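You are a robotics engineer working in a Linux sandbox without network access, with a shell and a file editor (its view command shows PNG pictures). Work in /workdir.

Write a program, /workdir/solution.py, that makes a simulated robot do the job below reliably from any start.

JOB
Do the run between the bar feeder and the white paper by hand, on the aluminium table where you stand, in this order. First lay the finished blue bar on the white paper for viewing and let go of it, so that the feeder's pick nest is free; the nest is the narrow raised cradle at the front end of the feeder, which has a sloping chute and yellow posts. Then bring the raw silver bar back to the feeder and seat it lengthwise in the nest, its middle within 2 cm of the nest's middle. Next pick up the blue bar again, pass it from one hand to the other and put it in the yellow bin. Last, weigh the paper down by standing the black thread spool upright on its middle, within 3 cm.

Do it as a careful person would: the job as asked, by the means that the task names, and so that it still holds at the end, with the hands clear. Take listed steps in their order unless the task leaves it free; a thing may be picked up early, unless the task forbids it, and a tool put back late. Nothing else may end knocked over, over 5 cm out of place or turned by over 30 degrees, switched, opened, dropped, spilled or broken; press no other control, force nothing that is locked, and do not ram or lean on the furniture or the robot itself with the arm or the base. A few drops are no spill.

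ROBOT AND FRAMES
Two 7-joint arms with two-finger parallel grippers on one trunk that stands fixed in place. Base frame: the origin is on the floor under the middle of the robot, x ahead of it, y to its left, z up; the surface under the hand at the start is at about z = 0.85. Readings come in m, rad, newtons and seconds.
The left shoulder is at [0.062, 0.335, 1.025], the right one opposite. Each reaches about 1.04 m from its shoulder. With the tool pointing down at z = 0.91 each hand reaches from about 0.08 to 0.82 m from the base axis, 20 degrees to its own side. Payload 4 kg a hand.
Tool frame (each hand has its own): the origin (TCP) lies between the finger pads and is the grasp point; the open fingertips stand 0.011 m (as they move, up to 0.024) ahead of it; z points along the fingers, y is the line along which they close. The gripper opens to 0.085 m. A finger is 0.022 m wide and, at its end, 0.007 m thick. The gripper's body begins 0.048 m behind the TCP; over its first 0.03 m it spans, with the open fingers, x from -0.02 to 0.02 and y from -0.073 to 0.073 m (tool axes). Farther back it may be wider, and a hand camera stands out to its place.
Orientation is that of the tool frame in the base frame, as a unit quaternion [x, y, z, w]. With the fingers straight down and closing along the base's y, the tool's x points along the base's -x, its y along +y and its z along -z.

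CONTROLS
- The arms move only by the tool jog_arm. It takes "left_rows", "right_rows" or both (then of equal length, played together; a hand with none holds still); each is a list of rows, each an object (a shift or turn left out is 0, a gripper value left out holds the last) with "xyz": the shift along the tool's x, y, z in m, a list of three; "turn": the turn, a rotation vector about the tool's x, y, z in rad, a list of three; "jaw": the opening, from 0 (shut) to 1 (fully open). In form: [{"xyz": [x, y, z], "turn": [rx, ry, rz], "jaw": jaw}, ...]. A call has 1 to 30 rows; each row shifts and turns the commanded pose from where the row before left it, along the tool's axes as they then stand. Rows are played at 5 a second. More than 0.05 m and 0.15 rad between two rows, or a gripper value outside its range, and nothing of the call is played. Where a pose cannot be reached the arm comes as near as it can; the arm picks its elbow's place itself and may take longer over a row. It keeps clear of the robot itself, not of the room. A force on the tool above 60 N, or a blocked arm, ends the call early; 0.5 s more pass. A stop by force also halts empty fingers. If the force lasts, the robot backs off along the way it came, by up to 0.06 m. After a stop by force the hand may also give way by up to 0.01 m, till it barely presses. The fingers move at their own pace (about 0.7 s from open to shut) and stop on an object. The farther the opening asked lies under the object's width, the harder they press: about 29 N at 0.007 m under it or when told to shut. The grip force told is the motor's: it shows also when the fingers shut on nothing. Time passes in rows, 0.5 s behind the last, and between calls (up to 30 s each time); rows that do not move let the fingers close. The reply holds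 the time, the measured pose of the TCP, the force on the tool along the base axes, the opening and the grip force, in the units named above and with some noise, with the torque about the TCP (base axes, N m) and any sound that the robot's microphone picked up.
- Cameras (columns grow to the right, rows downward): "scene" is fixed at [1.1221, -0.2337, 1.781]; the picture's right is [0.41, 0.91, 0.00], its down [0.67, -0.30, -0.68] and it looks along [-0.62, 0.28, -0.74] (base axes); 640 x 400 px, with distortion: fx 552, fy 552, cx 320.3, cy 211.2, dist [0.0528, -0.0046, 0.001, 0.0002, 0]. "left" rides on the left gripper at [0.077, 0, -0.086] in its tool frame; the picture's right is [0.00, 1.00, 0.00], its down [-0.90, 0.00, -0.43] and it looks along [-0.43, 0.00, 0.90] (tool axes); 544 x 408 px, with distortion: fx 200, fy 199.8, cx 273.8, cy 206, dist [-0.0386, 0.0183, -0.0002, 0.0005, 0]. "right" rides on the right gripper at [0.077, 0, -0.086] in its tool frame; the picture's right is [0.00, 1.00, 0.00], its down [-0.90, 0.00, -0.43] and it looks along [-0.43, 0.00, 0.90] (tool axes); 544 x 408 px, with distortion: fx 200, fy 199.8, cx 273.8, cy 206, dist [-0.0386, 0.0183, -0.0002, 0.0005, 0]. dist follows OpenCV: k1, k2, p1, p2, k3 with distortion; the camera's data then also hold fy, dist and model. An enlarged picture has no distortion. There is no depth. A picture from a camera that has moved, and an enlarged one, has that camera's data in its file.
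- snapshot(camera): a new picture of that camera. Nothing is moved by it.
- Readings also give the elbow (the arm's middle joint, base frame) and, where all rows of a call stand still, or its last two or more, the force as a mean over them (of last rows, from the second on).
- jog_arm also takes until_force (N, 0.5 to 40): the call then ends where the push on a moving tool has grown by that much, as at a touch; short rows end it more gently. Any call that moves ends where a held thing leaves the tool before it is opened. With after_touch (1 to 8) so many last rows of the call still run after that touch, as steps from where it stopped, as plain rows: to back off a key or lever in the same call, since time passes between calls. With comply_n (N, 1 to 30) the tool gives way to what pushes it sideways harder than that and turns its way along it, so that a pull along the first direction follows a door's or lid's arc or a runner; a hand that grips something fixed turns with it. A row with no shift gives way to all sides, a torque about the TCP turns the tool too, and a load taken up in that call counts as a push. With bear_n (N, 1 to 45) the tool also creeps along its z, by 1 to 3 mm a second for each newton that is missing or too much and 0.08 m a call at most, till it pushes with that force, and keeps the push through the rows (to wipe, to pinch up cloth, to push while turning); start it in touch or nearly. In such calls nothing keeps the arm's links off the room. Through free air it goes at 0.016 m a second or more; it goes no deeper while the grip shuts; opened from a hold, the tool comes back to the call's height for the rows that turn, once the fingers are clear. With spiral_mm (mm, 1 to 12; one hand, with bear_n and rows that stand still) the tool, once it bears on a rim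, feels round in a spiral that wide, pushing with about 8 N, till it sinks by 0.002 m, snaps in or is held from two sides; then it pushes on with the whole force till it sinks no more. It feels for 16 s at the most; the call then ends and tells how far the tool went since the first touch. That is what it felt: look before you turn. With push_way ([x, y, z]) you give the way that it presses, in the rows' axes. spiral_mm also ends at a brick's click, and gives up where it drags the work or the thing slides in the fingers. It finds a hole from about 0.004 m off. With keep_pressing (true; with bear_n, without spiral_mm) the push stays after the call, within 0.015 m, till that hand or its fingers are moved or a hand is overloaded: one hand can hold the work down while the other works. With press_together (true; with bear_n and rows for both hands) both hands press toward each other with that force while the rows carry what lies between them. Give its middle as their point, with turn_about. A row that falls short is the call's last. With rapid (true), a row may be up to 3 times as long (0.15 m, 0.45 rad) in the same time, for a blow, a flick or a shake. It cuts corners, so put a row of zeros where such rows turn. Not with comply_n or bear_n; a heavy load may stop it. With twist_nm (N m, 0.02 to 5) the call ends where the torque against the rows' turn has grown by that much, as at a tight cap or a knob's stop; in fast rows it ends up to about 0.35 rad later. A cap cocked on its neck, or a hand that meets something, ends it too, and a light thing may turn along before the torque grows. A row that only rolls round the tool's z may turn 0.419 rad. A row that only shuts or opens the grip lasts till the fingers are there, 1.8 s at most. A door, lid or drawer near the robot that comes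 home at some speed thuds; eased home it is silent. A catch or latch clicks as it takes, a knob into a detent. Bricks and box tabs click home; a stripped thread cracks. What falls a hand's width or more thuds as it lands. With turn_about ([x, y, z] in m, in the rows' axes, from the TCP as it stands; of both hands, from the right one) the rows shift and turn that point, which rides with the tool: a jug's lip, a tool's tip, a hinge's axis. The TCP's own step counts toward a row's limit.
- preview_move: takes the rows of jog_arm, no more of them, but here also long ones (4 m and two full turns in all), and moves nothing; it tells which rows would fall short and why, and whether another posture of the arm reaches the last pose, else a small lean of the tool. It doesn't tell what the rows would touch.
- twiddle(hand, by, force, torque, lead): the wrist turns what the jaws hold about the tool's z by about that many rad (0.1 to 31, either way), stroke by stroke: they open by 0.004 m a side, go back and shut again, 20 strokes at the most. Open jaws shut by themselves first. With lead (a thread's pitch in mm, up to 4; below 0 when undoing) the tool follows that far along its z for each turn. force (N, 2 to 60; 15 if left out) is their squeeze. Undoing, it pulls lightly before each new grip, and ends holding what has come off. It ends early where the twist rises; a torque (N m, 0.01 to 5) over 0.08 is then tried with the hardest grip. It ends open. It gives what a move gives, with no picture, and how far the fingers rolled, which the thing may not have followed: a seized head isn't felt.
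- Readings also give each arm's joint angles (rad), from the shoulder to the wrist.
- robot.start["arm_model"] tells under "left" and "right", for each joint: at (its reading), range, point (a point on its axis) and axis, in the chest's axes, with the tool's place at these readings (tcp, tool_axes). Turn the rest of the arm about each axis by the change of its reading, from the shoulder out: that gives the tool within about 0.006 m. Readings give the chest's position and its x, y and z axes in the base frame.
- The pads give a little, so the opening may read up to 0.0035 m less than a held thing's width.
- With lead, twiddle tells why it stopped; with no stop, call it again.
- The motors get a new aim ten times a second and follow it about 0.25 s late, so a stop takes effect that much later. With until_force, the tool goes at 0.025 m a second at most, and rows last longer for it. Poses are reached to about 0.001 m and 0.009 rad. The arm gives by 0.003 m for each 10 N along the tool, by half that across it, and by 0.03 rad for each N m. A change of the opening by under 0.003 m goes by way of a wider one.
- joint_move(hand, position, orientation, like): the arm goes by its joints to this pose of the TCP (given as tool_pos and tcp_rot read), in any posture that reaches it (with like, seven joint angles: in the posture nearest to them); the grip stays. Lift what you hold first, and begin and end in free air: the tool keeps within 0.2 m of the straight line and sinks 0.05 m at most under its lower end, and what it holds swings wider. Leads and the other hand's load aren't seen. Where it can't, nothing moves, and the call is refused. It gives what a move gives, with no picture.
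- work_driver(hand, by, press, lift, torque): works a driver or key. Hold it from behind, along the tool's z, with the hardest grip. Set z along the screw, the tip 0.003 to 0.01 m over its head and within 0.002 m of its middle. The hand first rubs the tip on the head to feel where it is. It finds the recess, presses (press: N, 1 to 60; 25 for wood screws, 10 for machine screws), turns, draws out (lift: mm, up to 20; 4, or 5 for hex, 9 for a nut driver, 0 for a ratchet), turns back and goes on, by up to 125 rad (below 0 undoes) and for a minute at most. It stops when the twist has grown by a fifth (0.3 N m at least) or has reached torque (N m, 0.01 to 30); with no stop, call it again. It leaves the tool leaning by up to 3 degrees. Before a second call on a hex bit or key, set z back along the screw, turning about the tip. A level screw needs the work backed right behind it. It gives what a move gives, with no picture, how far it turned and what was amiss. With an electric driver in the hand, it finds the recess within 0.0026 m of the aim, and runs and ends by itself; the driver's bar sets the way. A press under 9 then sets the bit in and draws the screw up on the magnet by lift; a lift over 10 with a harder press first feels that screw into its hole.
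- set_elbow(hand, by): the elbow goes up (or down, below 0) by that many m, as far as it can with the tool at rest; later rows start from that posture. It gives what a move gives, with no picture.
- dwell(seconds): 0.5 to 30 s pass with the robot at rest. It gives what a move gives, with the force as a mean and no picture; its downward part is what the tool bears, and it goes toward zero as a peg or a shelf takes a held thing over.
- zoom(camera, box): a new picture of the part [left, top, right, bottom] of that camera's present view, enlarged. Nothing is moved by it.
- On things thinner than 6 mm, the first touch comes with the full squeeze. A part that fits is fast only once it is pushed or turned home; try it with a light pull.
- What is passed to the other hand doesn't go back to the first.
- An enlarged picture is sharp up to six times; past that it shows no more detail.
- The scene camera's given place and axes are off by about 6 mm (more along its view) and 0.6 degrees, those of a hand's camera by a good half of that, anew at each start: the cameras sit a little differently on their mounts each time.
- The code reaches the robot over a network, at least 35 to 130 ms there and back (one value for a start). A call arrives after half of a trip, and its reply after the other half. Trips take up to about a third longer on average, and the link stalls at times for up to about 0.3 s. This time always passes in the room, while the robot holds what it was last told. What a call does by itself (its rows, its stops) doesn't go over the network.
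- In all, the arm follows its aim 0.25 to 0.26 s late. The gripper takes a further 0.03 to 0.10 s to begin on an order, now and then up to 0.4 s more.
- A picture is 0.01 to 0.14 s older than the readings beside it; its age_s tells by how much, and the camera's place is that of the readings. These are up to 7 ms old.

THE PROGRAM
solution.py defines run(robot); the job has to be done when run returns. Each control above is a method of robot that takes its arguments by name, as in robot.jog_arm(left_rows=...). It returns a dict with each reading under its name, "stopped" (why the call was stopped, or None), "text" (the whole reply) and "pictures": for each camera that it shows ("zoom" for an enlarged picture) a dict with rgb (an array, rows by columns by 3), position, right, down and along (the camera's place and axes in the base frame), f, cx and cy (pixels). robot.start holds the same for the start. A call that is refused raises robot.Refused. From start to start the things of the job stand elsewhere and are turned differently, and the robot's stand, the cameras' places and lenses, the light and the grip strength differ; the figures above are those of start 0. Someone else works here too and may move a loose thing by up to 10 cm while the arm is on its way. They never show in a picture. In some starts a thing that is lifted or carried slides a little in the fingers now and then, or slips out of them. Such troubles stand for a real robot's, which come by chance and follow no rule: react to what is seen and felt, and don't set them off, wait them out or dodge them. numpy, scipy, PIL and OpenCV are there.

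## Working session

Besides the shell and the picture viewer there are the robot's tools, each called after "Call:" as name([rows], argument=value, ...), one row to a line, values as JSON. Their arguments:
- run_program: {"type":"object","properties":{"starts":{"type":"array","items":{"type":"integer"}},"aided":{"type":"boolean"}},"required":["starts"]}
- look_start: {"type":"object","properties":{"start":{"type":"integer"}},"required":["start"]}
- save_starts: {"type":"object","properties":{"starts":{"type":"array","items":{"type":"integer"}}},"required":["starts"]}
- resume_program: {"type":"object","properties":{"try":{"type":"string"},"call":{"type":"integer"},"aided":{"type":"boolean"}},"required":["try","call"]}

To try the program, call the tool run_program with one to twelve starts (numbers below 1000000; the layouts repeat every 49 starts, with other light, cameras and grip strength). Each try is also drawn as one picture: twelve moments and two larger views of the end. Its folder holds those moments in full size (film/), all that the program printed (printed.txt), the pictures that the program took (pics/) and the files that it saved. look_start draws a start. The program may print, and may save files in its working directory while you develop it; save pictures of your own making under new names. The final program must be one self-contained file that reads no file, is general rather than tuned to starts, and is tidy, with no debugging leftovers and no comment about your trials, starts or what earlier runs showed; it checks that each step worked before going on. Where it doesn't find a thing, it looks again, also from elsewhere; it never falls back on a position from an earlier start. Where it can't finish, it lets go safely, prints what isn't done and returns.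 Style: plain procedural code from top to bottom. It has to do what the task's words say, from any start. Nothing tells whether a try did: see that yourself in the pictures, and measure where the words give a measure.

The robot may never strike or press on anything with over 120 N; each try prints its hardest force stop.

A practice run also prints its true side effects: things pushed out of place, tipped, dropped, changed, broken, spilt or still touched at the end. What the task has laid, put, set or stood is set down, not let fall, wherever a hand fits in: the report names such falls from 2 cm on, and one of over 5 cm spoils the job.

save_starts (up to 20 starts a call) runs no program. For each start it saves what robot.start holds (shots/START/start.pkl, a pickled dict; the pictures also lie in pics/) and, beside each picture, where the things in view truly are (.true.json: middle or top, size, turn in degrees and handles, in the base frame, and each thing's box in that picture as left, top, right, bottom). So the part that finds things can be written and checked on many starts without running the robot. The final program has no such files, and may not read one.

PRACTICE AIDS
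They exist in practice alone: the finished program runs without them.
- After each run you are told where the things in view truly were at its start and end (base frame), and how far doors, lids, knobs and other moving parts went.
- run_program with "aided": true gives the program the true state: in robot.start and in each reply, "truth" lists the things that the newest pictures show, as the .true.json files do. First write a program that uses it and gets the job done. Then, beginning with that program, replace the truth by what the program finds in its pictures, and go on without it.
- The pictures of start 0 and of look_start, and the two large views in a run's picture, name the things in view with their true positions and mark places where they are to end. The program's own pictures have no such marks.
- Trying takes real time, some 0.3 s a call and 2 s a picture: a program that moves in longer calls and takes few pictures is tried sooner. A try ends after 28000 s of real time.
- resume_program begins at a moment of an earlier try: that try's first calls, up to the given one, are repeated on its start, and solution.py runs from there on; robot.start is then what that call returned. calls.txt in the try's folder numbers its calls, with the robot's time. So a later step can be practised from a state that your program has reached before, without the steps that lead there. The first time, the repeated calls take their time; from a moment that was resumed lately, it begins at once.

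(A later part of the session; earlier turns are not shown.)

```bash
cd /workdir; ls; ls src dev runs; cat src/a_base.py
```

```text
dev
pics
runs
shots
solution.py
src
start0
dev:
collect1.py
common.py
data.py
grid.py
lib0.py
logger.py
m0.png
m1.png
m2.png
meas.py
montage.py
o1.txt
o2.txt
t_cal.py
t_find.py
tri.py
v.png
v2.png

runs:
003_start0
004_start0
005_start0
006_start10
006_start12
006_start13
006_start15
006_start16
006_start17
006_start18
006_start19
006_start2
006_start24
006_start3
006_start4

src:
a_base.py
b_fit.py
"""Blue bar to the paper, raw bar into the nest, blue bar by handover to the bin, spool on the paper.

Poses are 4 x 4 matrices in the base frame. Shapes are written in millimetres and used in metres.
A solid is (pose, half sizes, corner radius); the hand is a set of balls.
"""
import itertools

import cv2
import numpy as np
from scipy.optimize import least_squares
from scipy.spatial.transform import Rotation

MM = 0.001
TABLE = 0.85
UP = np.array([0.0, 0.0, 1.0])
DOWN = np.diag([1.0, -1.0, -1.0])
FULL_OPENING = 0.085
WRIST_BACK, UPPER_ARM, FOREARM = 0.3095, 0.4208, 0.3143
SHOULDER = {"left": np.array([0.062, 0.335, 1.025]), "right": np.array([0.062, -0.335, 1.025])}

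BAR = np.array([52.5, 12.5, 12.5]) * MM
PAPER = np.array([108.0, 139.7, 0.0]) * MM
SPOOL_RADIUS = {"black spool": 35.5 * MM, "white spool": 28.5 * MM}
SPOOL_HEIGHT = 90 * MM
BIN_FLOOR = 4 * MM
NEST_HEIGHT = 76 * MM
NEST_SLOPE = np.radians(38)

# Feeder parts as (x0, x1, y0, y1, z0, z1) from the middle of a seated bar; x runs along the nest.
FEEDER_LEVEL = {
    "end stop": (-65, -54.5, -19.5, 16, -76, 24.5),
    "beam": (-65, 195, -25, 22, -76, -35),
    "web": (-54, 195, -8, 18, -35, -20),
    "near rail": (35, 51, 22, 228, -76, -58),
    "far rail": (185, 201, 22, 228, -76, -58),
    "near strut": (43, 53, 133, 149, -58, 112),
    "near post": (37, 47, 196, 216, -58, 125),
    "far post": (189, 199, 196, 216, -58, 125),
    "near post head": (37, 47, 188, 226, 125, 184),
    "far post head": (189, 199, 188, 226, 125, 184),
    "cover": (196, 480, -25, 44, -76, 40.5),
    "room wall": (-900, 900, 311, 400, -900, 900),
}
# The same for the parts that follow the slope: y runs up the chute, z stands out of it.
FEEDER_SLOPED = {
    "floor": (-54, 195, -17.7, 12.7, -19, -12.7),
    "flap": (-54, -19.4, 13, 33, -17, -12.9),
    "near lip": (-54, -19.4, -17.6, -12.6, -12.7, 3.6),
    "far lip": (17, 180, -17.6, -12.6, -12.7, 3.6),
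    "ram": (180, 196, -12, 12, -12, 11),
    "chute": (53.5, 182.5, 13, 252, -19, -12.7),
    "near chute wall": (53.5, 63, 16, 252, -12.7, 10.8),
    "far chute wall": (173, 182.5, 16, 252, -12.7, 10.8),
    "near sensor": (-41.5, -31.5, -39, -17.6, -7.5, 2.5),
    "far sensor": (132, 142, -39, -17.6, -7.5, 2.5),
}
# The bin, from the middle of its base; its low front is at +x.
BIN_PARTS = {
    "back": (-117.5, -101, -75, 75, 0, 125),
    "front": (108, 117.5, -75, 75, 0, 125),
    "one side": (-117.5, 117.5, 68, 75, 0, 125),
    "other side": (-117.5, 117.5, -75, -68, 0, 125),
    "floor": (-117.5, 117.5, -75, 75, -10, 4),
}


# ---------------------------------------------------------------- geometry

def make_pose(position=(0.0, 0.0, 0.0), rotation=None):
    position = np.asarray(position, float)
    rotation = np.eye(3) if rotation is None else rotation
    pose = np.zeros(np.broadcast_shapes(position.shape[:-1], rotation.shape[:-2]) + (4, 4))
    pose[..., :3, :3], pose[..., :3, 3], pose[..., 3, 3] = rotation, position, 1.0
    return pose


def turn(vector):
    return Rotation.from_rotvec(vector).as_matrix()


def about(axis, angle):
    return turn(np.multiply.outer(angle, np.eye(3)["xyz".index(axis)]))


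def unit(vector):
    return vector / np.maximum(np.linalg.norm(vector, axis=-1, keepdims=True), 1e-12)


def wrap(angle):
    return (angle + np.pi) % (2 * np.pi) - np.pi


def grid(*values):
    return [axis.ravel().astype(float) for axis in np.meshgrid(*values, indexing="ij")]


def flat_pose(x, y, z, yaw):
    return make_pose(np.stack(np.broadcast_arrays(x, y, z), -1), about("z", yaw))


def yaw_of(pose):
    return np.arctan2(pose[..., 1, 0], pose[..., 0, 0])


def shifted(pose, shift):
    pose = pose.copy()
    pose[..., :3, 3] += shift
    return pose


def apply(pose, points):
    return points @ np.swapaxes(pose[..., :3, :3], -1, -2) + pose[..., None, :3, 3]


def corners(half):
    return np.array(list(itertools.product((-1, 1), repeat=3))) * half


def ring(radius, height, count=24):
    angle = np.arange(count) * 2 * np.pi / count
    return np.column_stack([radius * np.cos(angle), radius * np.sin(angle), np.full(count, height)])


def part_solids(pose, parts):
    limits = [np.reshape(part, (3, 2)) * MM for part in parts]
    return [(pose @ make_pose(box.mean(1)), (box[:, 1] - box[:, 0]) / 2, 0.0) for box in limits]


def seat_of(feeder):
    return feeder @ make_pose(rotation=about("x", NEST_SLOPE))


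def solids_of(name, pose):
    if name == "feeder":
        return part_solids(pose, FEEDER_LEVEL.values()) + part_solids(seat_of(pose), FEEDER_SLOPED.values())
    if name == "bin":
        return part_solids(pose, BIN_PARTS.values())
    if name in SPOOL_RADIUS:
        thread = (pose @ make_pose([0, 0, -5 * MM]), np.array([0, 0, SPOOL_HEIGHT / 2 - 5 * MM]), SPOOL_RADIUS[name])
        return [thread, (pose, np.array([0, 0, SPOOL_HEIGHT / 2]), 14 * MM)]
    return [] if name == "paper" else [(pose, BAR, 0.0)]


def obstacles(world, without=()):
    solids = [(make_pose([1.0, 0.0, TABLE - 0.5]), np.array([2.0, 2.0, 0.5]), 0.0)]
    for name, pose in world["things"].items():
        if name not in without:
            solids += solids_of(name, pose)
    return solids


def distance_to(solid, points):
    pose, half, radius = solid
    out = np.abs((points - pose[:3, 3]) @ pose[:3, :3]) - half
    across = np.hypot(np.maximum(out[..., 0], 0), np.maximum(out[..., 1], 0)) - radius
    across += np.minimum(np.maximum(out[..., 0], out[..., 1]), 0)
    outside = np.hypot(np.maximum(across, 0), np.maximum(out[..., 2], 0))
    return outside + np.minimum(np.maximum(across, out[..., 2]), 0)


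def clearance(poses, balls, solids):
    """The least gap between the solids and the balls carried to each of the poses."""
    points = apply(poses, balls[:, :3])
    low, high = points.reshape(-1, 3).min(0), points.reshape(-1, 3).max(0)
    gap = np.full(points.shape[:-2], 0.05)
    for solid in solids:
        if distance_to(solid, (low + high) / 2) < np.linalg.norm(high - low) / 2 + 0.1:
            gap = np.minimum(gap, (distance_to(solid, points) - balls[:, 3]).min(-1))
    return gap


def hidden(eye, points, solids, slack=1.5 * MM):
    """Which points have one of the solids between them and the eye."""
    blocked = np.zeros(len(points), bool)
    length = np.linalg.norm(points - eye, axis=1)
    for pose, half, radius in solids:
        size = half + [0.9 * radius, 0.9 * radius, 0] - 0.2 * MM
        origin = (eye - pose[:3, 3]) @ pose[:3, :3]
        way = unit(points - eye) @ pose[:3, :3] + 1e-12
        first, second = (-size - origin) / way, (size - origin) / way
        enter, leave = np.minimum(first, second).max(1), np.maximum(first, second).min(1)
        blocked |= (enter < leave) & (enter > 0) & (enter < length - slack)
    return blocked


# ---------------------------------------------------------------- the hand and the arm

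def fingertip(opening):
    """How far the fingertips stand ahead of the TCP; they swing on links 57.5 mm long."""
    return np.sqrt(0.0575 ** 2 - (opening / 2 - 0.0055) ** 2) - 0.033


def hand_balls(opening):
    """The hand as rows of (x, y, z, radius) in the tool frame."""
    inner, tip = opening / 2 / MM, fingertip(opening) / MM
    driver = np.interp(inner, [0, 21, 42.5], [-62, -71, -87])
    bones = [((-7.5, -2.5, 2.5, 7.5), (inner + 3.75, tip - 3.5), (inner + 3.75, tip - 34), 7, 3.75),
             ((-3.5, 3.5), (inner + 10, tip - 11), (inner + 10, tip - 40), 5, 4),
             ((-6, 6), (inner + 23, tip - 50), (60, driver), 5, 8),
             ((-12.5, 0, 12.5), (inner + 7, tip - 47), (13, -74), 5, 7),
             ((-8, 8), (9, -57), (9, -57), 1, 12),
             ((0,), (19, -76), (19, -95), 2, 23)]
    balls = [(x, side * y, z, radius) for xs, first, last, count, radius in bones
             for x in xs for side in (-1, 1) for y, z in np.linspace(first, last, count)]
    balls += [(0, 0, z, 39) for z in (-120, -145, -170)] + [(0, 0, z, 48) for z in range(-200, -331, -32)]
    balls += [(80, 0, -95, 21), (55, 0, -112, 9), (-38, 0, -90, 18), (-38, 0, -106, 18)]
    balls += [(57, y, -147, 16) for y in (-32, -11, 11, 32)]
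    return np.array(balls) * MM


def body_balls(name):
    """A bar or spool as balls in its own frame."""
    if name in SPOOL_RADIUS:
        points = np.vstack([ring(SPOOL_RADIUS[name] - 8 * MM, z * MM, 14) for z in (-37, -17, 3, 25)])
        return np.column_stack([points, np.full(len(points), 8 * MM)])
    x, y, z = grid(np.linspace(-47.5, 47.5, 12), (-7.5, 7.5), (-7.5, 7.5))
    return np.column_stack([x, y, z, np.full(len(x), 5)]) * MM


def swing_of(axis):
    """The shortest turn from straight down to this direction, as a rotation vector."""
    return unit(np.cross(-UP, axis)) * np.arccos(np.clip(-axis[..., 2:], -1, 1))


def wrist_of(poses):
    return poses[..., :3, 3] - WRIST_BACK * poses[..., :3, 2]


def bearing_of(hand, poses):
    way = poses[..., :3, 3] - SHOULDER[hand]
    return np.arctan2(way[..., 1], way[..., 0])


def twist_of(hand, poses):
    """The tool's roll, zero with the camera turned away from the shoulder; the last joint ends near pi."""
    level = np.swapaxes(turn(swing_of(poses[..., :3, 2])), -1, -2) @ poses[..., :3, :3]
    return wrap(yaw_of(level) - bearing_of(hand, poses))


def strain(hand, poses):
    """Zero for easy poses, growing toward the arm's limits, infinite beyond them."""
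    way = wrist_of(poses) - SHOULDER[hand]
    span = np.linalg.norm(way, axis=-1, keepdims=True)
    along = np.clip((span ** 2 + UPPER_ARM ** 2 - FOREARM ** 2) / (2 * span), 0, UPPER_ARM)
    raised = unit(UP - unit(way) * unit(way)[..., 2:])
    elbow = unit(way) * along + raised * np.sqrt(UPPER_ARM ** 2 - along ** 2)
    bend = np.arccos(np.clip(np.sum(unit(way - elbow) * poses[..., :3, 2], -1), -1, 1))
    load = np.stack([(span[..., 0] - 0.69) / 0.038, (0.36 - span[..., 0]) / 0.07, (bend - 1.8) / 0.2,
                     (0.35 - bend) / 0.4, (np.abs(twist_of(hand, poses)) - 1.7) / 0.9,
                     (0.2 - wrist_of(poses)[..., 0]) / 0.08])
    return np.where(load.max(0) > 1, np.inf, np.sum(np.maximum(load, 0) ** 2, 0))


def leaning_pose(position, lean, heading=0.0):
    """The tool pointing down, then leant outward along the heading, with the camera on top."""
    return make_pose(position, about("z", heading) @ about("y", -lean) @ DOWN)


def path_between(hand, first, last, step=0.04, step_turn=0.12):
    """Poses along a straight line, eased at both ends, that never roll the last joint through its end."""
    ends = np.array([first, last])
    swing = swing_of(ends[:, :3, 2])
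    roll = twist_of(hand, ends) + bearing_of(hand, ends)
    size = max(np.linalg.norm(last[:3, 3] - first[:3, 3]) / step,
               (np.linalg.norm(swing[1] - swing[0]) + abs(roll[1] - roll[0])) / step_turn)
    pace = np.r_[0.4, np.ones(int(size)), 0.4] if size > 0.8 else np.ones(1)
    share = np.cumsum(pace) / pace.sum()
    rotation = turn(swing[0] + np.outer(share, swing[1] - swing[0])) @ about("z", roll[0] + share * (roll[1] - roll[0]))
    return make_pose(first[:3, 3] + np.outer(share, last[:3, 3] - first[:3, 3]), rotation @ DOWN)


def tool_pose(world, hand):
    reply = world["reply"]
    return make_pose(reply[hand + "_tool_pos"], Rotation.from_quat(reply[hand + "_tcp_rot"]).as_matrix())


def opening_of(world, hand):
    return float(np.clip(world["reply"][hand + "_opening"], 0, FULL_OPENING))


def follow(world, hand, poses, **options):
    """Jog through the poses. Returns why the arm stopped early, or None."""
    poses = list(poses)
    while poses:
        chain = [tool_pose(world, hand)] + poses[:28]
        poses = poses[28:]
        steps = [np.linalg.inv(a) @ b for a, b in zip(chain, chain[1:])]
        rows = [{"xyz": np.clip(step[:3, 3], -0.049, 0.049).tolist(),
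                 "turn": Rotation.from_matrix(step[:3, :3]).as_rotvec().tolist()} for step in steps]
        world["reply"] = world["robot"].jog_arm(**{hand + "_rows": rows + [{"xyz": [0, 0, 0]}]}, **options)
        if world["reply"]["stopped"]:
            return world["reply"]["stopped"]
    return None


def move(world, hand, *goals):
    path = [tool_pose(world, hand)]
    for goal in goals:
        path += list(path_between(hand, path[-1], goal))
    return follow(world, hand, path[1:])


def set_opening(world, hand, opening):
    rows = [{"jaw": float(np.clip(opening / FULL_OPENING, 0, 1))}] + [{"xyz": [0, 0, 0]}] * 3
    world["reply"] = world["robot"].jog_arm(**{hand + "_rows": rows})


# ---------------------------------------------------------------- pictures

def camera_pose(picture):
    axes = np.column_stack([picture["right"], picture["down"], picture["along"]])
    return make_pose(picture["position"], Rotation.from_matrix(axes).as_matrix())


def project(view, points):
    local = (points - view["pose"][:3, 3]) @ view["pose"][:3, :3]
    return local[..., :2] / np.maximum(local[..., 2:], 1e-3) * view["f"] + view["centre"]


def rays(view, pixels):
    flat = (np.asarray(pixels, float) - view["centre"]) / view["f"]
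    return unit(np.concatenate([flat, np.ones_like(flat[..., :1])], -1) @ view["pose"][:3, :3].T)


def at_height(view, pixels, height):
    way, eye = rays(view, pixels), view["pose"][:3, 3]
    return eye + way * (height - eye[2]) / np.minimum(way[..., 2:], -1e-3)


def make_view(world, camera, picture):
    """A picture without distortion, with the camera's corrected pose and a mask of what the hands leave free."""
    rgb = np.ascontiguousarray(picture["rgb"], np.uint8)
    height, width = rgb.shape[:2]
    free = np.ones((height, width), np.uint8)
    if picture.get("dist") is not None:
        lens = np.array([[picture["f"], 0, picture["cx"]], [0, picture["fy"], picture["cy"]], [0, 0, 1]], float)
        ideal = lens.copy()
        ideal[1, 1] = picture["f"]
        maps = cv2.initUndistortRectifyMap(lens, np.array(picture["dist"], float), None, ideal, (width, height),
                                           cv2.CV_32FC1)
        rgb = cv2.remap(rgb, *maps, cv2.INTER_CUBIC, borderMode=cv2.BORDER_REPLICATE)
        free = cv2.remap(free, *maps, cv2.INTER_NEAREST)
    view = {"camera": camera, "rgb": rgb, "f": float(picture["f"]), "centre": np.array([picture["cx"], picture["cy"]]),
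            "pose": camera_pose(picture) @ world["mount fix"][camera], "maps": {}}
    pixels = np.stack(np.meshgrid(np.arange(1.5, width, 4), np.arange(1.5, height, 4)), -1)
    way = rays(view, pixels).astype(np.float32)
    for hand in SHOULDER:
        balls = hand_balls(opening_of(world, hand))
        offset = apply(tool_pose(world, hand), balls[:, :3]) - view["pose"][:3, 3]
        span, radius = np.linalg.norm(offset, axis=1), balls[:, 3] + 2 * MM
        keep = (span > radius + 0.01) & ((hand != camera) | (balls[:, 2] > -0.08))
        covered = (way @ unit(offset[keep]).T.astype(np.float32) > np.sqrt(1 - (radius / span)[keep] ** 2)).any(-1)
        free[cv2.resize(covered.astype(np.uint8), (width, height), interpolation=cv2.INTER_NEAREST) > 0] = 0
    view["free"] = cv2.erode(free, np.ones((5, 5), np.uint8), borderValue=0)
    return view


def wide_view(world, camera):
    return make_view(world, camera, world["robot"].snapshot(camera=camera)["pictures"][camera])


def close_view(world, hand, point, radius):
    """An enlarged picture of the ball of this radius round the point."""
    lens = world["robot"].start["pictures"][hand]
    height, width = lens["rgb"].shape[:2]
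    camera = {"pose": tool_pose(world, hand) @ world["mount"][hand], "f": lens["f"],
              "centre": np.array([lens["cx"], lens["cy"]])}
    half = lens["f"] * radius / np.linalg.norm(point - camera["pose"][:3, 3])
    half = np.clip(half, height / 12, height / 2) * np.array([width / height, 1])
    middle = np.clip(project(camera, point), half, np.array([width, height]) - half)
    box = [int(round(value)) for value in (*(middle - half), *(middle + half))]
    return make_view(world, hand, world["robot"].zoom(camera=hand, box=box)["pictures"]["zoom"])


def new_world(robot):
    world = {"robot": robot, "reply": robot.start, "things": {}, "held": {}, "done": [],
             "mount fix": {camera: np.eye(4) for camera in robot.start["pictures"]}}
    world["mount"] = {hand: np.linalg.inv(tool_pose(world, hand)) @ camera_pose(robot.start["pictures"][hand])
                      for hand in SHOULDER}
    return world
```

```bash
cd /workdir; cat src/b_fit.py
```

```text
# ---------------------------------------------------------------- fitting shapes to pictures

def colour_mask(view, colour):
    """Where the picture has this colour, as 0 or 1."""
    if colour not in view["maps"]:
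        smooth = cv2.GaussianBlur(view["rgb"], (0, 0), 0.7)
        hue, strength, light = cv2.split(cv2.cvtColor(smooth, cv2.COLOR_RGB2HSV))
        mask = {"blue": (hue > 94) & (hue < 120) & (strength > 95) & (light > 25),
                "yellow": (hue > 16) & (hue < 34) & (strength > 140) & (light > 50),
                "red": ((hue < 7) | (hue > 172)) & (strength > 125) & (light > 60),
                "black": (light < 62) & ((strength < 110) | (light < 25))}[colour]
        view["maps"][colour] = (mask & (view["free"] > 0)).astype(np.float32)
    return view["maps"][colour]


def edge_field(rgb, free):
    """Edge direction as (cos, sin) of the doubled angle, near 1 long on any clear edge whatever its contrast."""
    smooth = cv2.GaussianBlur(rgb.astype(np.float32), (0, 0), 0.9)
    across, down = cv2.Sobel(smooth, -1, 1, 0, scale=0.125), cv2.Sobel(smooth, -1, 0, 1, scale=0.125)
    field = np.dstack([(across ** 2 - down ** 2).mean(2), 2 * (across * down).mean(2)])
    power = np.linalg.norm(field, axis=2)
    noise = 12 * np.median(power[free > 0]) + 0.5 if free.any() else 1.0
    level = 0.5 * (cv2.dilate(power, np.ones((5, 5), np.uint8)) + power) + noise
    return (field * (free / level)[..., None]).astype(np.float32)


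def edge_map(view, blur):
    """The view's edge field, spread over about 2 ** blur pixels."""
    if ("edges", blur) not in view["maps"]:
        view["maps"]["edges", blur] = (cv2.GaussianBlur(edge_map(view, 0), (0, 0), 2 ** (blur - 1)) if blur
                                       else edge_field(view["rgb"], view["free"]))
    return view["maps"]["edges", blur]


def read_map(view, image, points):
    """The image's values where the points, an array of (poses, samples, 3), fall in the view; 0 outside."""
    pixels = np.clip(project(view, points), -9, 9999).astype(np.float32)
    return np.concatenate([cv2.remap(image, pixels[first:first + 30000], None, cv2.INTER_LINEAR)
                           for first in range(0, len(pixels), 30000)])


def box_edges(half, centre=np.eye(4)):
    points = apply(centre, corners(half))
    return [(points[i], points[j]) for i, j in itertools.combinations(range(8), 2) if i ^ j in (1, 2, 4)]


def edge_samples(segments, spacing):
    """Points along the segments, and the direction of the edge at each."""
    points, directions = [], []
    for first, last in segments:
        count = int(np.clip(round(np.linalg.norm(last - first) / spacing), 1, 24))
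        points += [first + (last - first) * (index + 0.5) / count for index in range(count)]
        directions += [unit(last - first)] * count
    return np.array(points), np.array(directions)


def outline_of(name):
    if name == "feeder":
        level = [FEEDER_LEVEL[part] for part in ("end stop", "near rail", "near post", "cover")]
        solids = part_solids(np.eye(4), level) + part_solids(seat_of(np.eye(4)), FEEDER_SLOPED.values())
        return edge_samples([edge for pose, half, _ in solids for edge in box_edges(half, pose)], 7 * MM)
    if name == "paper":
        points = corners(PAPER)[[0, 2, 6, 4]]
        return edge_samples(zip(points, np.roll(points, 1, 0)), 10 * MM)
    if name == "bin":
        return edge_samples(box_edges(np.array([116.5, 74, 62.5]) * MM, make_pose([0, 0, 62.5 * MM])), 10 * MM)
    face = corners(BAR - 1.4 * MM)[[1, 3, 7, 5]] + 1.4 * MM * UP
    rim = corners(BAR * [1, 0, 0] + [0, 11.1 * MM, 11.1 * MM])
    loops = [face] + [ring(5.5 * MM, BAR[2], 12) + [x * MM, 0, 0] for x in (-15, 15)]
    loops = [loop @ about("x", quarter * np.pi / 2) for loop in loops for quarter in range(4)]
    loops += [rim[[0, 1, 3, 2]], rim[[4, 5, 7, 6]]]
    return edge_samples([edge for loop in loops for edge in zip(loop, np.roll(loop, 1, 0))], 4 * MM)


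def edge_score(views, outline, pose, solids, trials, blur=0.0):
    """For each trial pose near this pose, the mean agreement of the outline's visible part with the edges."""
    points, directions = outline
    total, count = np.zeros(len(trials)), 0
    for view in views:
        eye, placed = view["pose"][:3, 3], apply(pose, points)
        seen = (read_map(view, view["free"], placed[None])[0] > 0) & ~hidden(eye, placed, solids)
        if seen.sum() < 8:
            continue
        way = unit(project(view, apply(pose, points + directions * MM)[seen]) - project(view, placed[seen]))
        normal = np.column_stack([way[:, 1] ** 2 - way[:, 0] ** 2, -2 * way[:, 0] * way[:, 1]])
        spread = blur * view["f"] / np.linalg.norm(placed[seen].mean(0) - eye)
        field = edge_map(view, int(np.clip(round(np.log2(max(2 * spread, 1))), 0, 5)))
        total += np.sum(read_map(view, field, apply(trials, points[seen])) * normal, (1, 2))
        count += seen.sum()
    return total / max(count, 30)


def fit_edges(views, outline, pose, solids_at, doubt, rounds=14):
    """The pose near this one that best meets the edges, and its score.

    The doubt is how far to search, along and about the pose's own axes; a zero holds that freedom.
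    """
    random = np.random.default_rng(0)
    doubt = np.array(doubt, float)
    spread = np.diag(doubt ** 2)
    for _ in range(rounds):
        steps = random.multivariate_normal(np.zeros(6), spread, 240) * (doubt > 0)
        steps[0] = 0
        trials = pose @ make_pose(steps[:, :3], turn(steps[:, 3:]))
        blur = 0.3 * np.sqrt(np.trace(spread[:3, :3]) / np.count_nonzero(doubt[:3]))
        best = steps[np.argsort(-edge_score(views, outline, pose, solids_at(pose), trials, blur))[:16]]
        pose = pose @ make_pose(best[:, :3].mean(0), turn(best[:, 3:].mean(0)))
        spread = 0.3 * spread + 0.8 * np.cov(best.T)
    return pose, edge_score(views, outline, pose, solids_at(pose), pose[None])[0]


def fit_thing(world, name, views, pose, doubt):
    others = obstacles(world, without=[name])[1:]
    own = (lambda at: []) if name == "bin" else (lambda at: solids_of(name, at))
    return fit_edges(views, outline_of(name), pose, lambda at: others + own(at), doubt)


def on_table(shift, yaw):
    return [shift, shift, 0, 0, 0, yaw]


def mount_error(view, tool, opening):
    """How the hand camera really sits, from where it sees the pads of the open fingers, and the fit's score."""
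    inner, outer, tip, root = opening / 2 / MM, opening / 2 / MM + 7.5, 11, -26.5
    lines = [((11, inner, root), (11, inner, tip - 4)), ((11, outer, root), (11, outer, tip - 4)),
             ((-11, inner, root), (-11, inner, tip - 4)), ((-7, inner, tip), (7, inner, tip)),
             ((11, inner, root), (11, outer, root))]
    segments = [apply(np.linalg.inv(view["pose"]) @ tool, np.array(line) * [MM, side * MM, MM])
                for line in lines for side in (-1, 1)]
    whole = dict(view, free=np.ones_like(view["free"]), maps={})
    seen, score = fit_edges([whole], edge_samples(segments, 1.5 * MM), view["pose"], lambda at: [],
                            [3 * MM, 3 * MM, 3 * MM, 0, 0, 0])
    return np.linalg.inv(seen) @ view["pose"], score


COMPASS = ring(1.0, 0.0, 32)[:, :2]


def silhouette(view, colour, point, radius):
    """How far the blob of this colour round the point reaches each way, and where it may go on unseen."""
    mask = np.zeros_like(view["free"])
    scale = view["f"] / np.linalg.norm(point - view["pose"][:3, 3])
    cv2.circle(mask, np.clip(project(view, point), -9999, 9999).astype(int).tolist(), int(radius * scale), 1, -1)
    speck = np.ones((max(1, int(2 * MM * scale)) | 1,) * 2, np.uint8)
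    whole = cv2.morphologyEx(colour_mask(view, colour).astype(np.uint8), cv2.MORPH_OPEN, speck)
    _, labels = cv2.connectedComponents(whole)
    areas = np.bincount(labels[(mask > 0) & (whole > 0)], minlength=1)
    if areas.max() < 12:
        return None
    rows, columns = np.nonzero(np.isin(labels, np.flatnonzero(areas > 0.2 * areas.max())))
    pixels = np.column_stack([columns, rows])
    hull = cv2.convexHull(pixels.astype(np.int32))[:, 0]
    ends = hull[np.argmax(hull @ COMPASS.T, 0)]
    inside = cv2.erode(view["free"], np.ones((7, 7), np.uint8), borderValue=0)
    return {"view": view, "reach": np.sum(ends * COMPASS, 1) + 0.3, "cut": inside[ends[:, 1], ends[:, 0]] == 0,
            "middle": pixels.mean(0), "scale": scale}


def hull_gaps(blobs, points):
    """By how many millimetres the points' picture reaches beyond each blob, each way."""
    gaps = []
    for blob in blobs:
        gap = ((project(blob["view"], points) @ COMPASS.T).max(0) - blob["reach"]) / blob["scale"] / MM
        gaps.append(np.where(blob["cut"], np.minimum(gap, 0), gap))
    return np.concatenate(gaps)


def fit_hull(blobs, points, starts, freedoms, grain=1.0):
    """The best of the poses, reached from the starts, that give the points these silhouettes, and its misfit in mm."""
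    def moved(start, values):
        step = np.zeros(6)
        step[freedoms] = values
        return start @ make_pose(step[:3] * 0.05, turn(step[3:]))

    fits = []
    for start in starts:
        result = least_squares(lambda values: hull_gaps(blobs, apply(moved(start, values), points)),
                               np.zeros(len(freedoms)), loss="soft_l1", f_scale=grain, max_nfev=30)
        fits.append((result.cost, moved(start, result.x), np.percentile(np.abs(result.fun), 70)))
    return min(fits, key=lambda fit: fit[0])[1:]


def crossing_of(blobs, height):
    """Where the lines of sight to the blobs meet, drawn weakly toward this height."""
    matrix, target = 0.002 * np.outer(UP, UP), 0.002 * height * UP
    for blob in blobs:
        way = rays(blob["view"], blob["middle"])
        across = np.eye(3) - np.outer(way, way)
        matrix, target = matrix + across, target + across @ blob["view"]["pose"][:3, 3]
    return np.linalg.solve(matrix, target)


def blobs_in(views, colour, point, radius):
    return [blob for blob in (silhouette(view, colour, point, radius) for view in views) if blob]


def upright_bar(pose):
    """The same bar with its z through whichever long side faces most upward."""
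    options = pose @ make_pose(rotation=about("x", np.arange(4) * np.pi / 2))
    return options[np.argmax(options[:, 2, 2])]


def lies_flat(pose):
    return abs(pose[2, 3] - TABLE - BAR[2]) < 4 * MM and abs(pose[2, 0]) < 0.1


def laid_flat(pose):
    return flat_pose(pose[0, 3], pose[1, 3], TABLE + BAR[2], yaw_of(pose))


def measure_blue_bar(world, views, guess):
    """The blue bar in any attitude, from two or more views; None if what they show isn't the bar."""
    blobs = blobs_in(views, "blue", guess[:3, 3], 0.07)
    if len(blobs) < 2:
        return None
    yaw, rise, roll = grid(np.radians([0, 45, 90, 135]), np.radians([0, 75]), np.radians([0, 45]))
    starts = make_pose(crossing_of(blobs, guess[2, 3]), about("z", yaw) @ about("y", rise) @ about("x", roll))
    pose, misfit = fit_hull(blobs, corners(BAR - 0.4 * MM), starts, [0, 1, 2, 3, 4, 5])
    if misfit > 3.0:
        return None
    if lies_flat(pose):
        return fit_thing(world, "blue bar", views, laid_flat(pose), on_table(1.5 * MM, 0.02))[0]
    return upright_bar(fit_thing(world, "blue bar", views, pose, [MM, MM, MM, 0.08, 0.02, 0.02])[0])


def measure_raw_bar(world, views, guess):
    pose, score = fit_thing(world, "raw bar", views, laid_flat(guess), on_table(3 * MM, 0.05))
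    return pose if score > 0.3 else None


def measure_bin(world, views, guess):
    blobs = blobs_in(views, "yellow", guess[:3, 3] + 0.06 * UP, 0.08)
    if not blobs:
        return None
    points = corners(np.array([116.5, 74, 62.5]) * MM) + 62.5 * MM * UP
    starts = flat_pose(*crossing_of(blobs, TABLE + 0.08)[:2], TABLE, np.radians([0, 45, 90, 135]))
    pose, misfit = fit_hull(blobs, points, starts, [0, 1, 5], grain=3.0)
    return fit_thing(world, "bin", views, pose, on_table(2 * MM, 0.015))[0] if misfit < 12 else None


def thread_shade(views, point):
    """The share of the thread round a standing spool's core that looks black."""
    points = point + ring(21 * MM, 36 * MM, 16)
    seen = sum(read_map(view, view["free"], points[None]).sum() for view in views)
    return sum(read_map(view, colour_mask(view, "black"), points[None]).sum() for view in views) / max(seen, 1)


def measure_standing_spool(views, guess):
    blobs = blobs_in(views, "red", guess[:3, 3] + 0.043 * UP, 0.025)
    if not blobs:
        return None
    points = np.vstack([ring(13.6 * MM, 45 * MM), ring(13.6 * MM, 39 * MM)])
    start = flat_pose(*crossing_of(blobs, TABLE + 0.088)[:2], TABLE + SPOOL_HEIGHT / 2, 0.0)
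    pose, misfit = fit_hull(blobs, points, [start], [0, 1])
    return pose if misfit < 6.0 else None


# ---------------------------------------------------------------- finding things on the table

def peaks_of(scores, points, apart, count):
    """The indices of the best-scoring points that lie apart from each other."""
    scores, found = scores.astype(float), []
    while len(found) < count and scores.max() > 0:
        found.append(int(np.argmax(scores)))
        scores[np.linalg.norm(points - points[found[-1]], axis=1) < apart] = 0
    return found


def colour_peaks(views, colour, size, heights, count):
    """Points over the table at which several views show a blob of this colour and about this size."""
    points = np.column_stack(grid(np.arange(0.2, 1.1, 0.006), np.arange(-0.8, 0.8, 0.006), TABLE + np.array(heights)))
    votes = np.zeros(len(points))
    for view in views:
        pixels = size * view["f"] / np.linalg.norm(view["pose"][:3, 3] - [0.6, 0.0, TABLE])
        near, far = (cv2.GaussianBlur(colour_mask(view, colour), (0, 0), pixels * k) for k in (0.5, 1.5))
        votes += np.sqrt(np.clip(2 * read_map(view, near - 0.7 * far, points[:, None])[:, 0], 0, 1.5))
    return [(points[index], votes[index]) for index in peaks_of(votes, points, 2 * size, count)]


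def rectangle_peaks(views, half, height, solids, count):
    """Poses at which the views show the edges of a level rectangle at this height, best first."""
    cell = max(0.002, half[0] / 27)
    x, y = np.meshgrid(np.arange(0.15, 1.1, cell), np.arange(-0.6, 0.75, cell))
    points = np.dstack([x, y, np.full_like(x, height)])
    field, weight = 0.0, 0.6
    for view in views:
        free = read_map(view, view["free"], points)
        coarse = points[::4, ::4]
        blocked = hidden(view["pose"][:3, 3], coarse.reshape(-1, 3), solids, slack=-0.01).reshape(coarse.shape[:2])
        free[cv2.resize(blocked.astype(np.float32), x.shape[::-1]) > 0] = 0
        sharp = min(1.0, view["f"] * cell / (view["pose"][2, 3] - height))
        field = field + sharp * edge_field(read_map(view, view["rgb"], points), free)
        weight = weight + sharp * free
    field = cv2.GaussianBlur((field / weight[..., None]).astype(np.float32), (0, 0), 1.2)
    reach = int(np.linalg.norm(half[:2]) / cell) + 2
    ends = corners(half * [1, 1, 0])[[0, 4, 6, 2]]
    best, best_yaw = np.zeros(x.shape), np.zeros(x.shape)
    for yaw in np.arange(0, np.pi, 2.5 / reach):
        sides = []
        for index in range(4):
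            first, last = ends[[index, (index + 1) % 4]] @ about("z", yaw).T / cell + reach
            line = np.zeros((2 * reach + 1,) * 2, np.uint8)
            cv2.line(line, np.rint(first[:2] * 16).astype(int).tolist(), np.rint(last[:2] * 16).astype(int).tolist(),
                     255, 1, cv2.LINE_AA, 4)
            facing = (field @ np.float32([-np.cos(2 * yaw), -np.sin(2 * yaw)])) * (-1) ** index
            sides.append(cv2.filter2D(facing, -1, (line / line.sum()).astype(np.float32)))
        score = np.mean(np.sqrt(np.maximum(sides, 0)), 0) ** 2
        best_yaw[score > best] = yaw
        best = np.maximum(best, score)
    points = points.reshape(-1, 3)
    return [(flat_pose(*points[index], best_yaw.flat[index]), best.flat[index])
            for index in peaks_of(best.ravel(), points, half[0], count)]


def find_feeder(world, views):
    """The yellow posts give the feeder's rough place, its edges the rest."""
    posts = np.array([(42, 206, z) for z in range(-50, 180, 45)] + [(194, y, 178) for y in (195, 206, 217)]) * MM
    trials = flat_pose(*grid(np.arange(0.4, 1.1, 0.01), np.arange(-0.3, 0.7, 0.01), [TABLE + NEST_HEIGHT],
                             np.radians(np.arange(-45, 46, 5))))
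    votes, points = np.zeros(len(trials)), apply(trials, posts)
    for view in views:
        yellow = colour_mask(view, "yellow")
        wide = cv2.morphologyEx(yellow, cv2.MORPH_OPEN, np.ones((25, 25), np.uint8))
        thin = cv2.dilate(yellow * (1 - cv2.dilate(wide, np.ones((15, 15), np.uint8))), np.ones((3, 3), np.uint8))
        votes += read_map(view, cv2.GaussianBlur(thin, (0, 0), 2), points).mean(1)
    hand_views = [view for view in views if view["camera"] != "scene"]
    fits = [fit_thing(world, "feeder", hand_views, trials[index], on_table(8 * MM, 0.03))
            for index in peaks_of(votes, trials[:, :3, 3], 0.025, 3)]
    pose, score = max(fits, key=lambda fit: fit[1], default=(None, 0))
    return (pose if score > 0.18 else None), score
```

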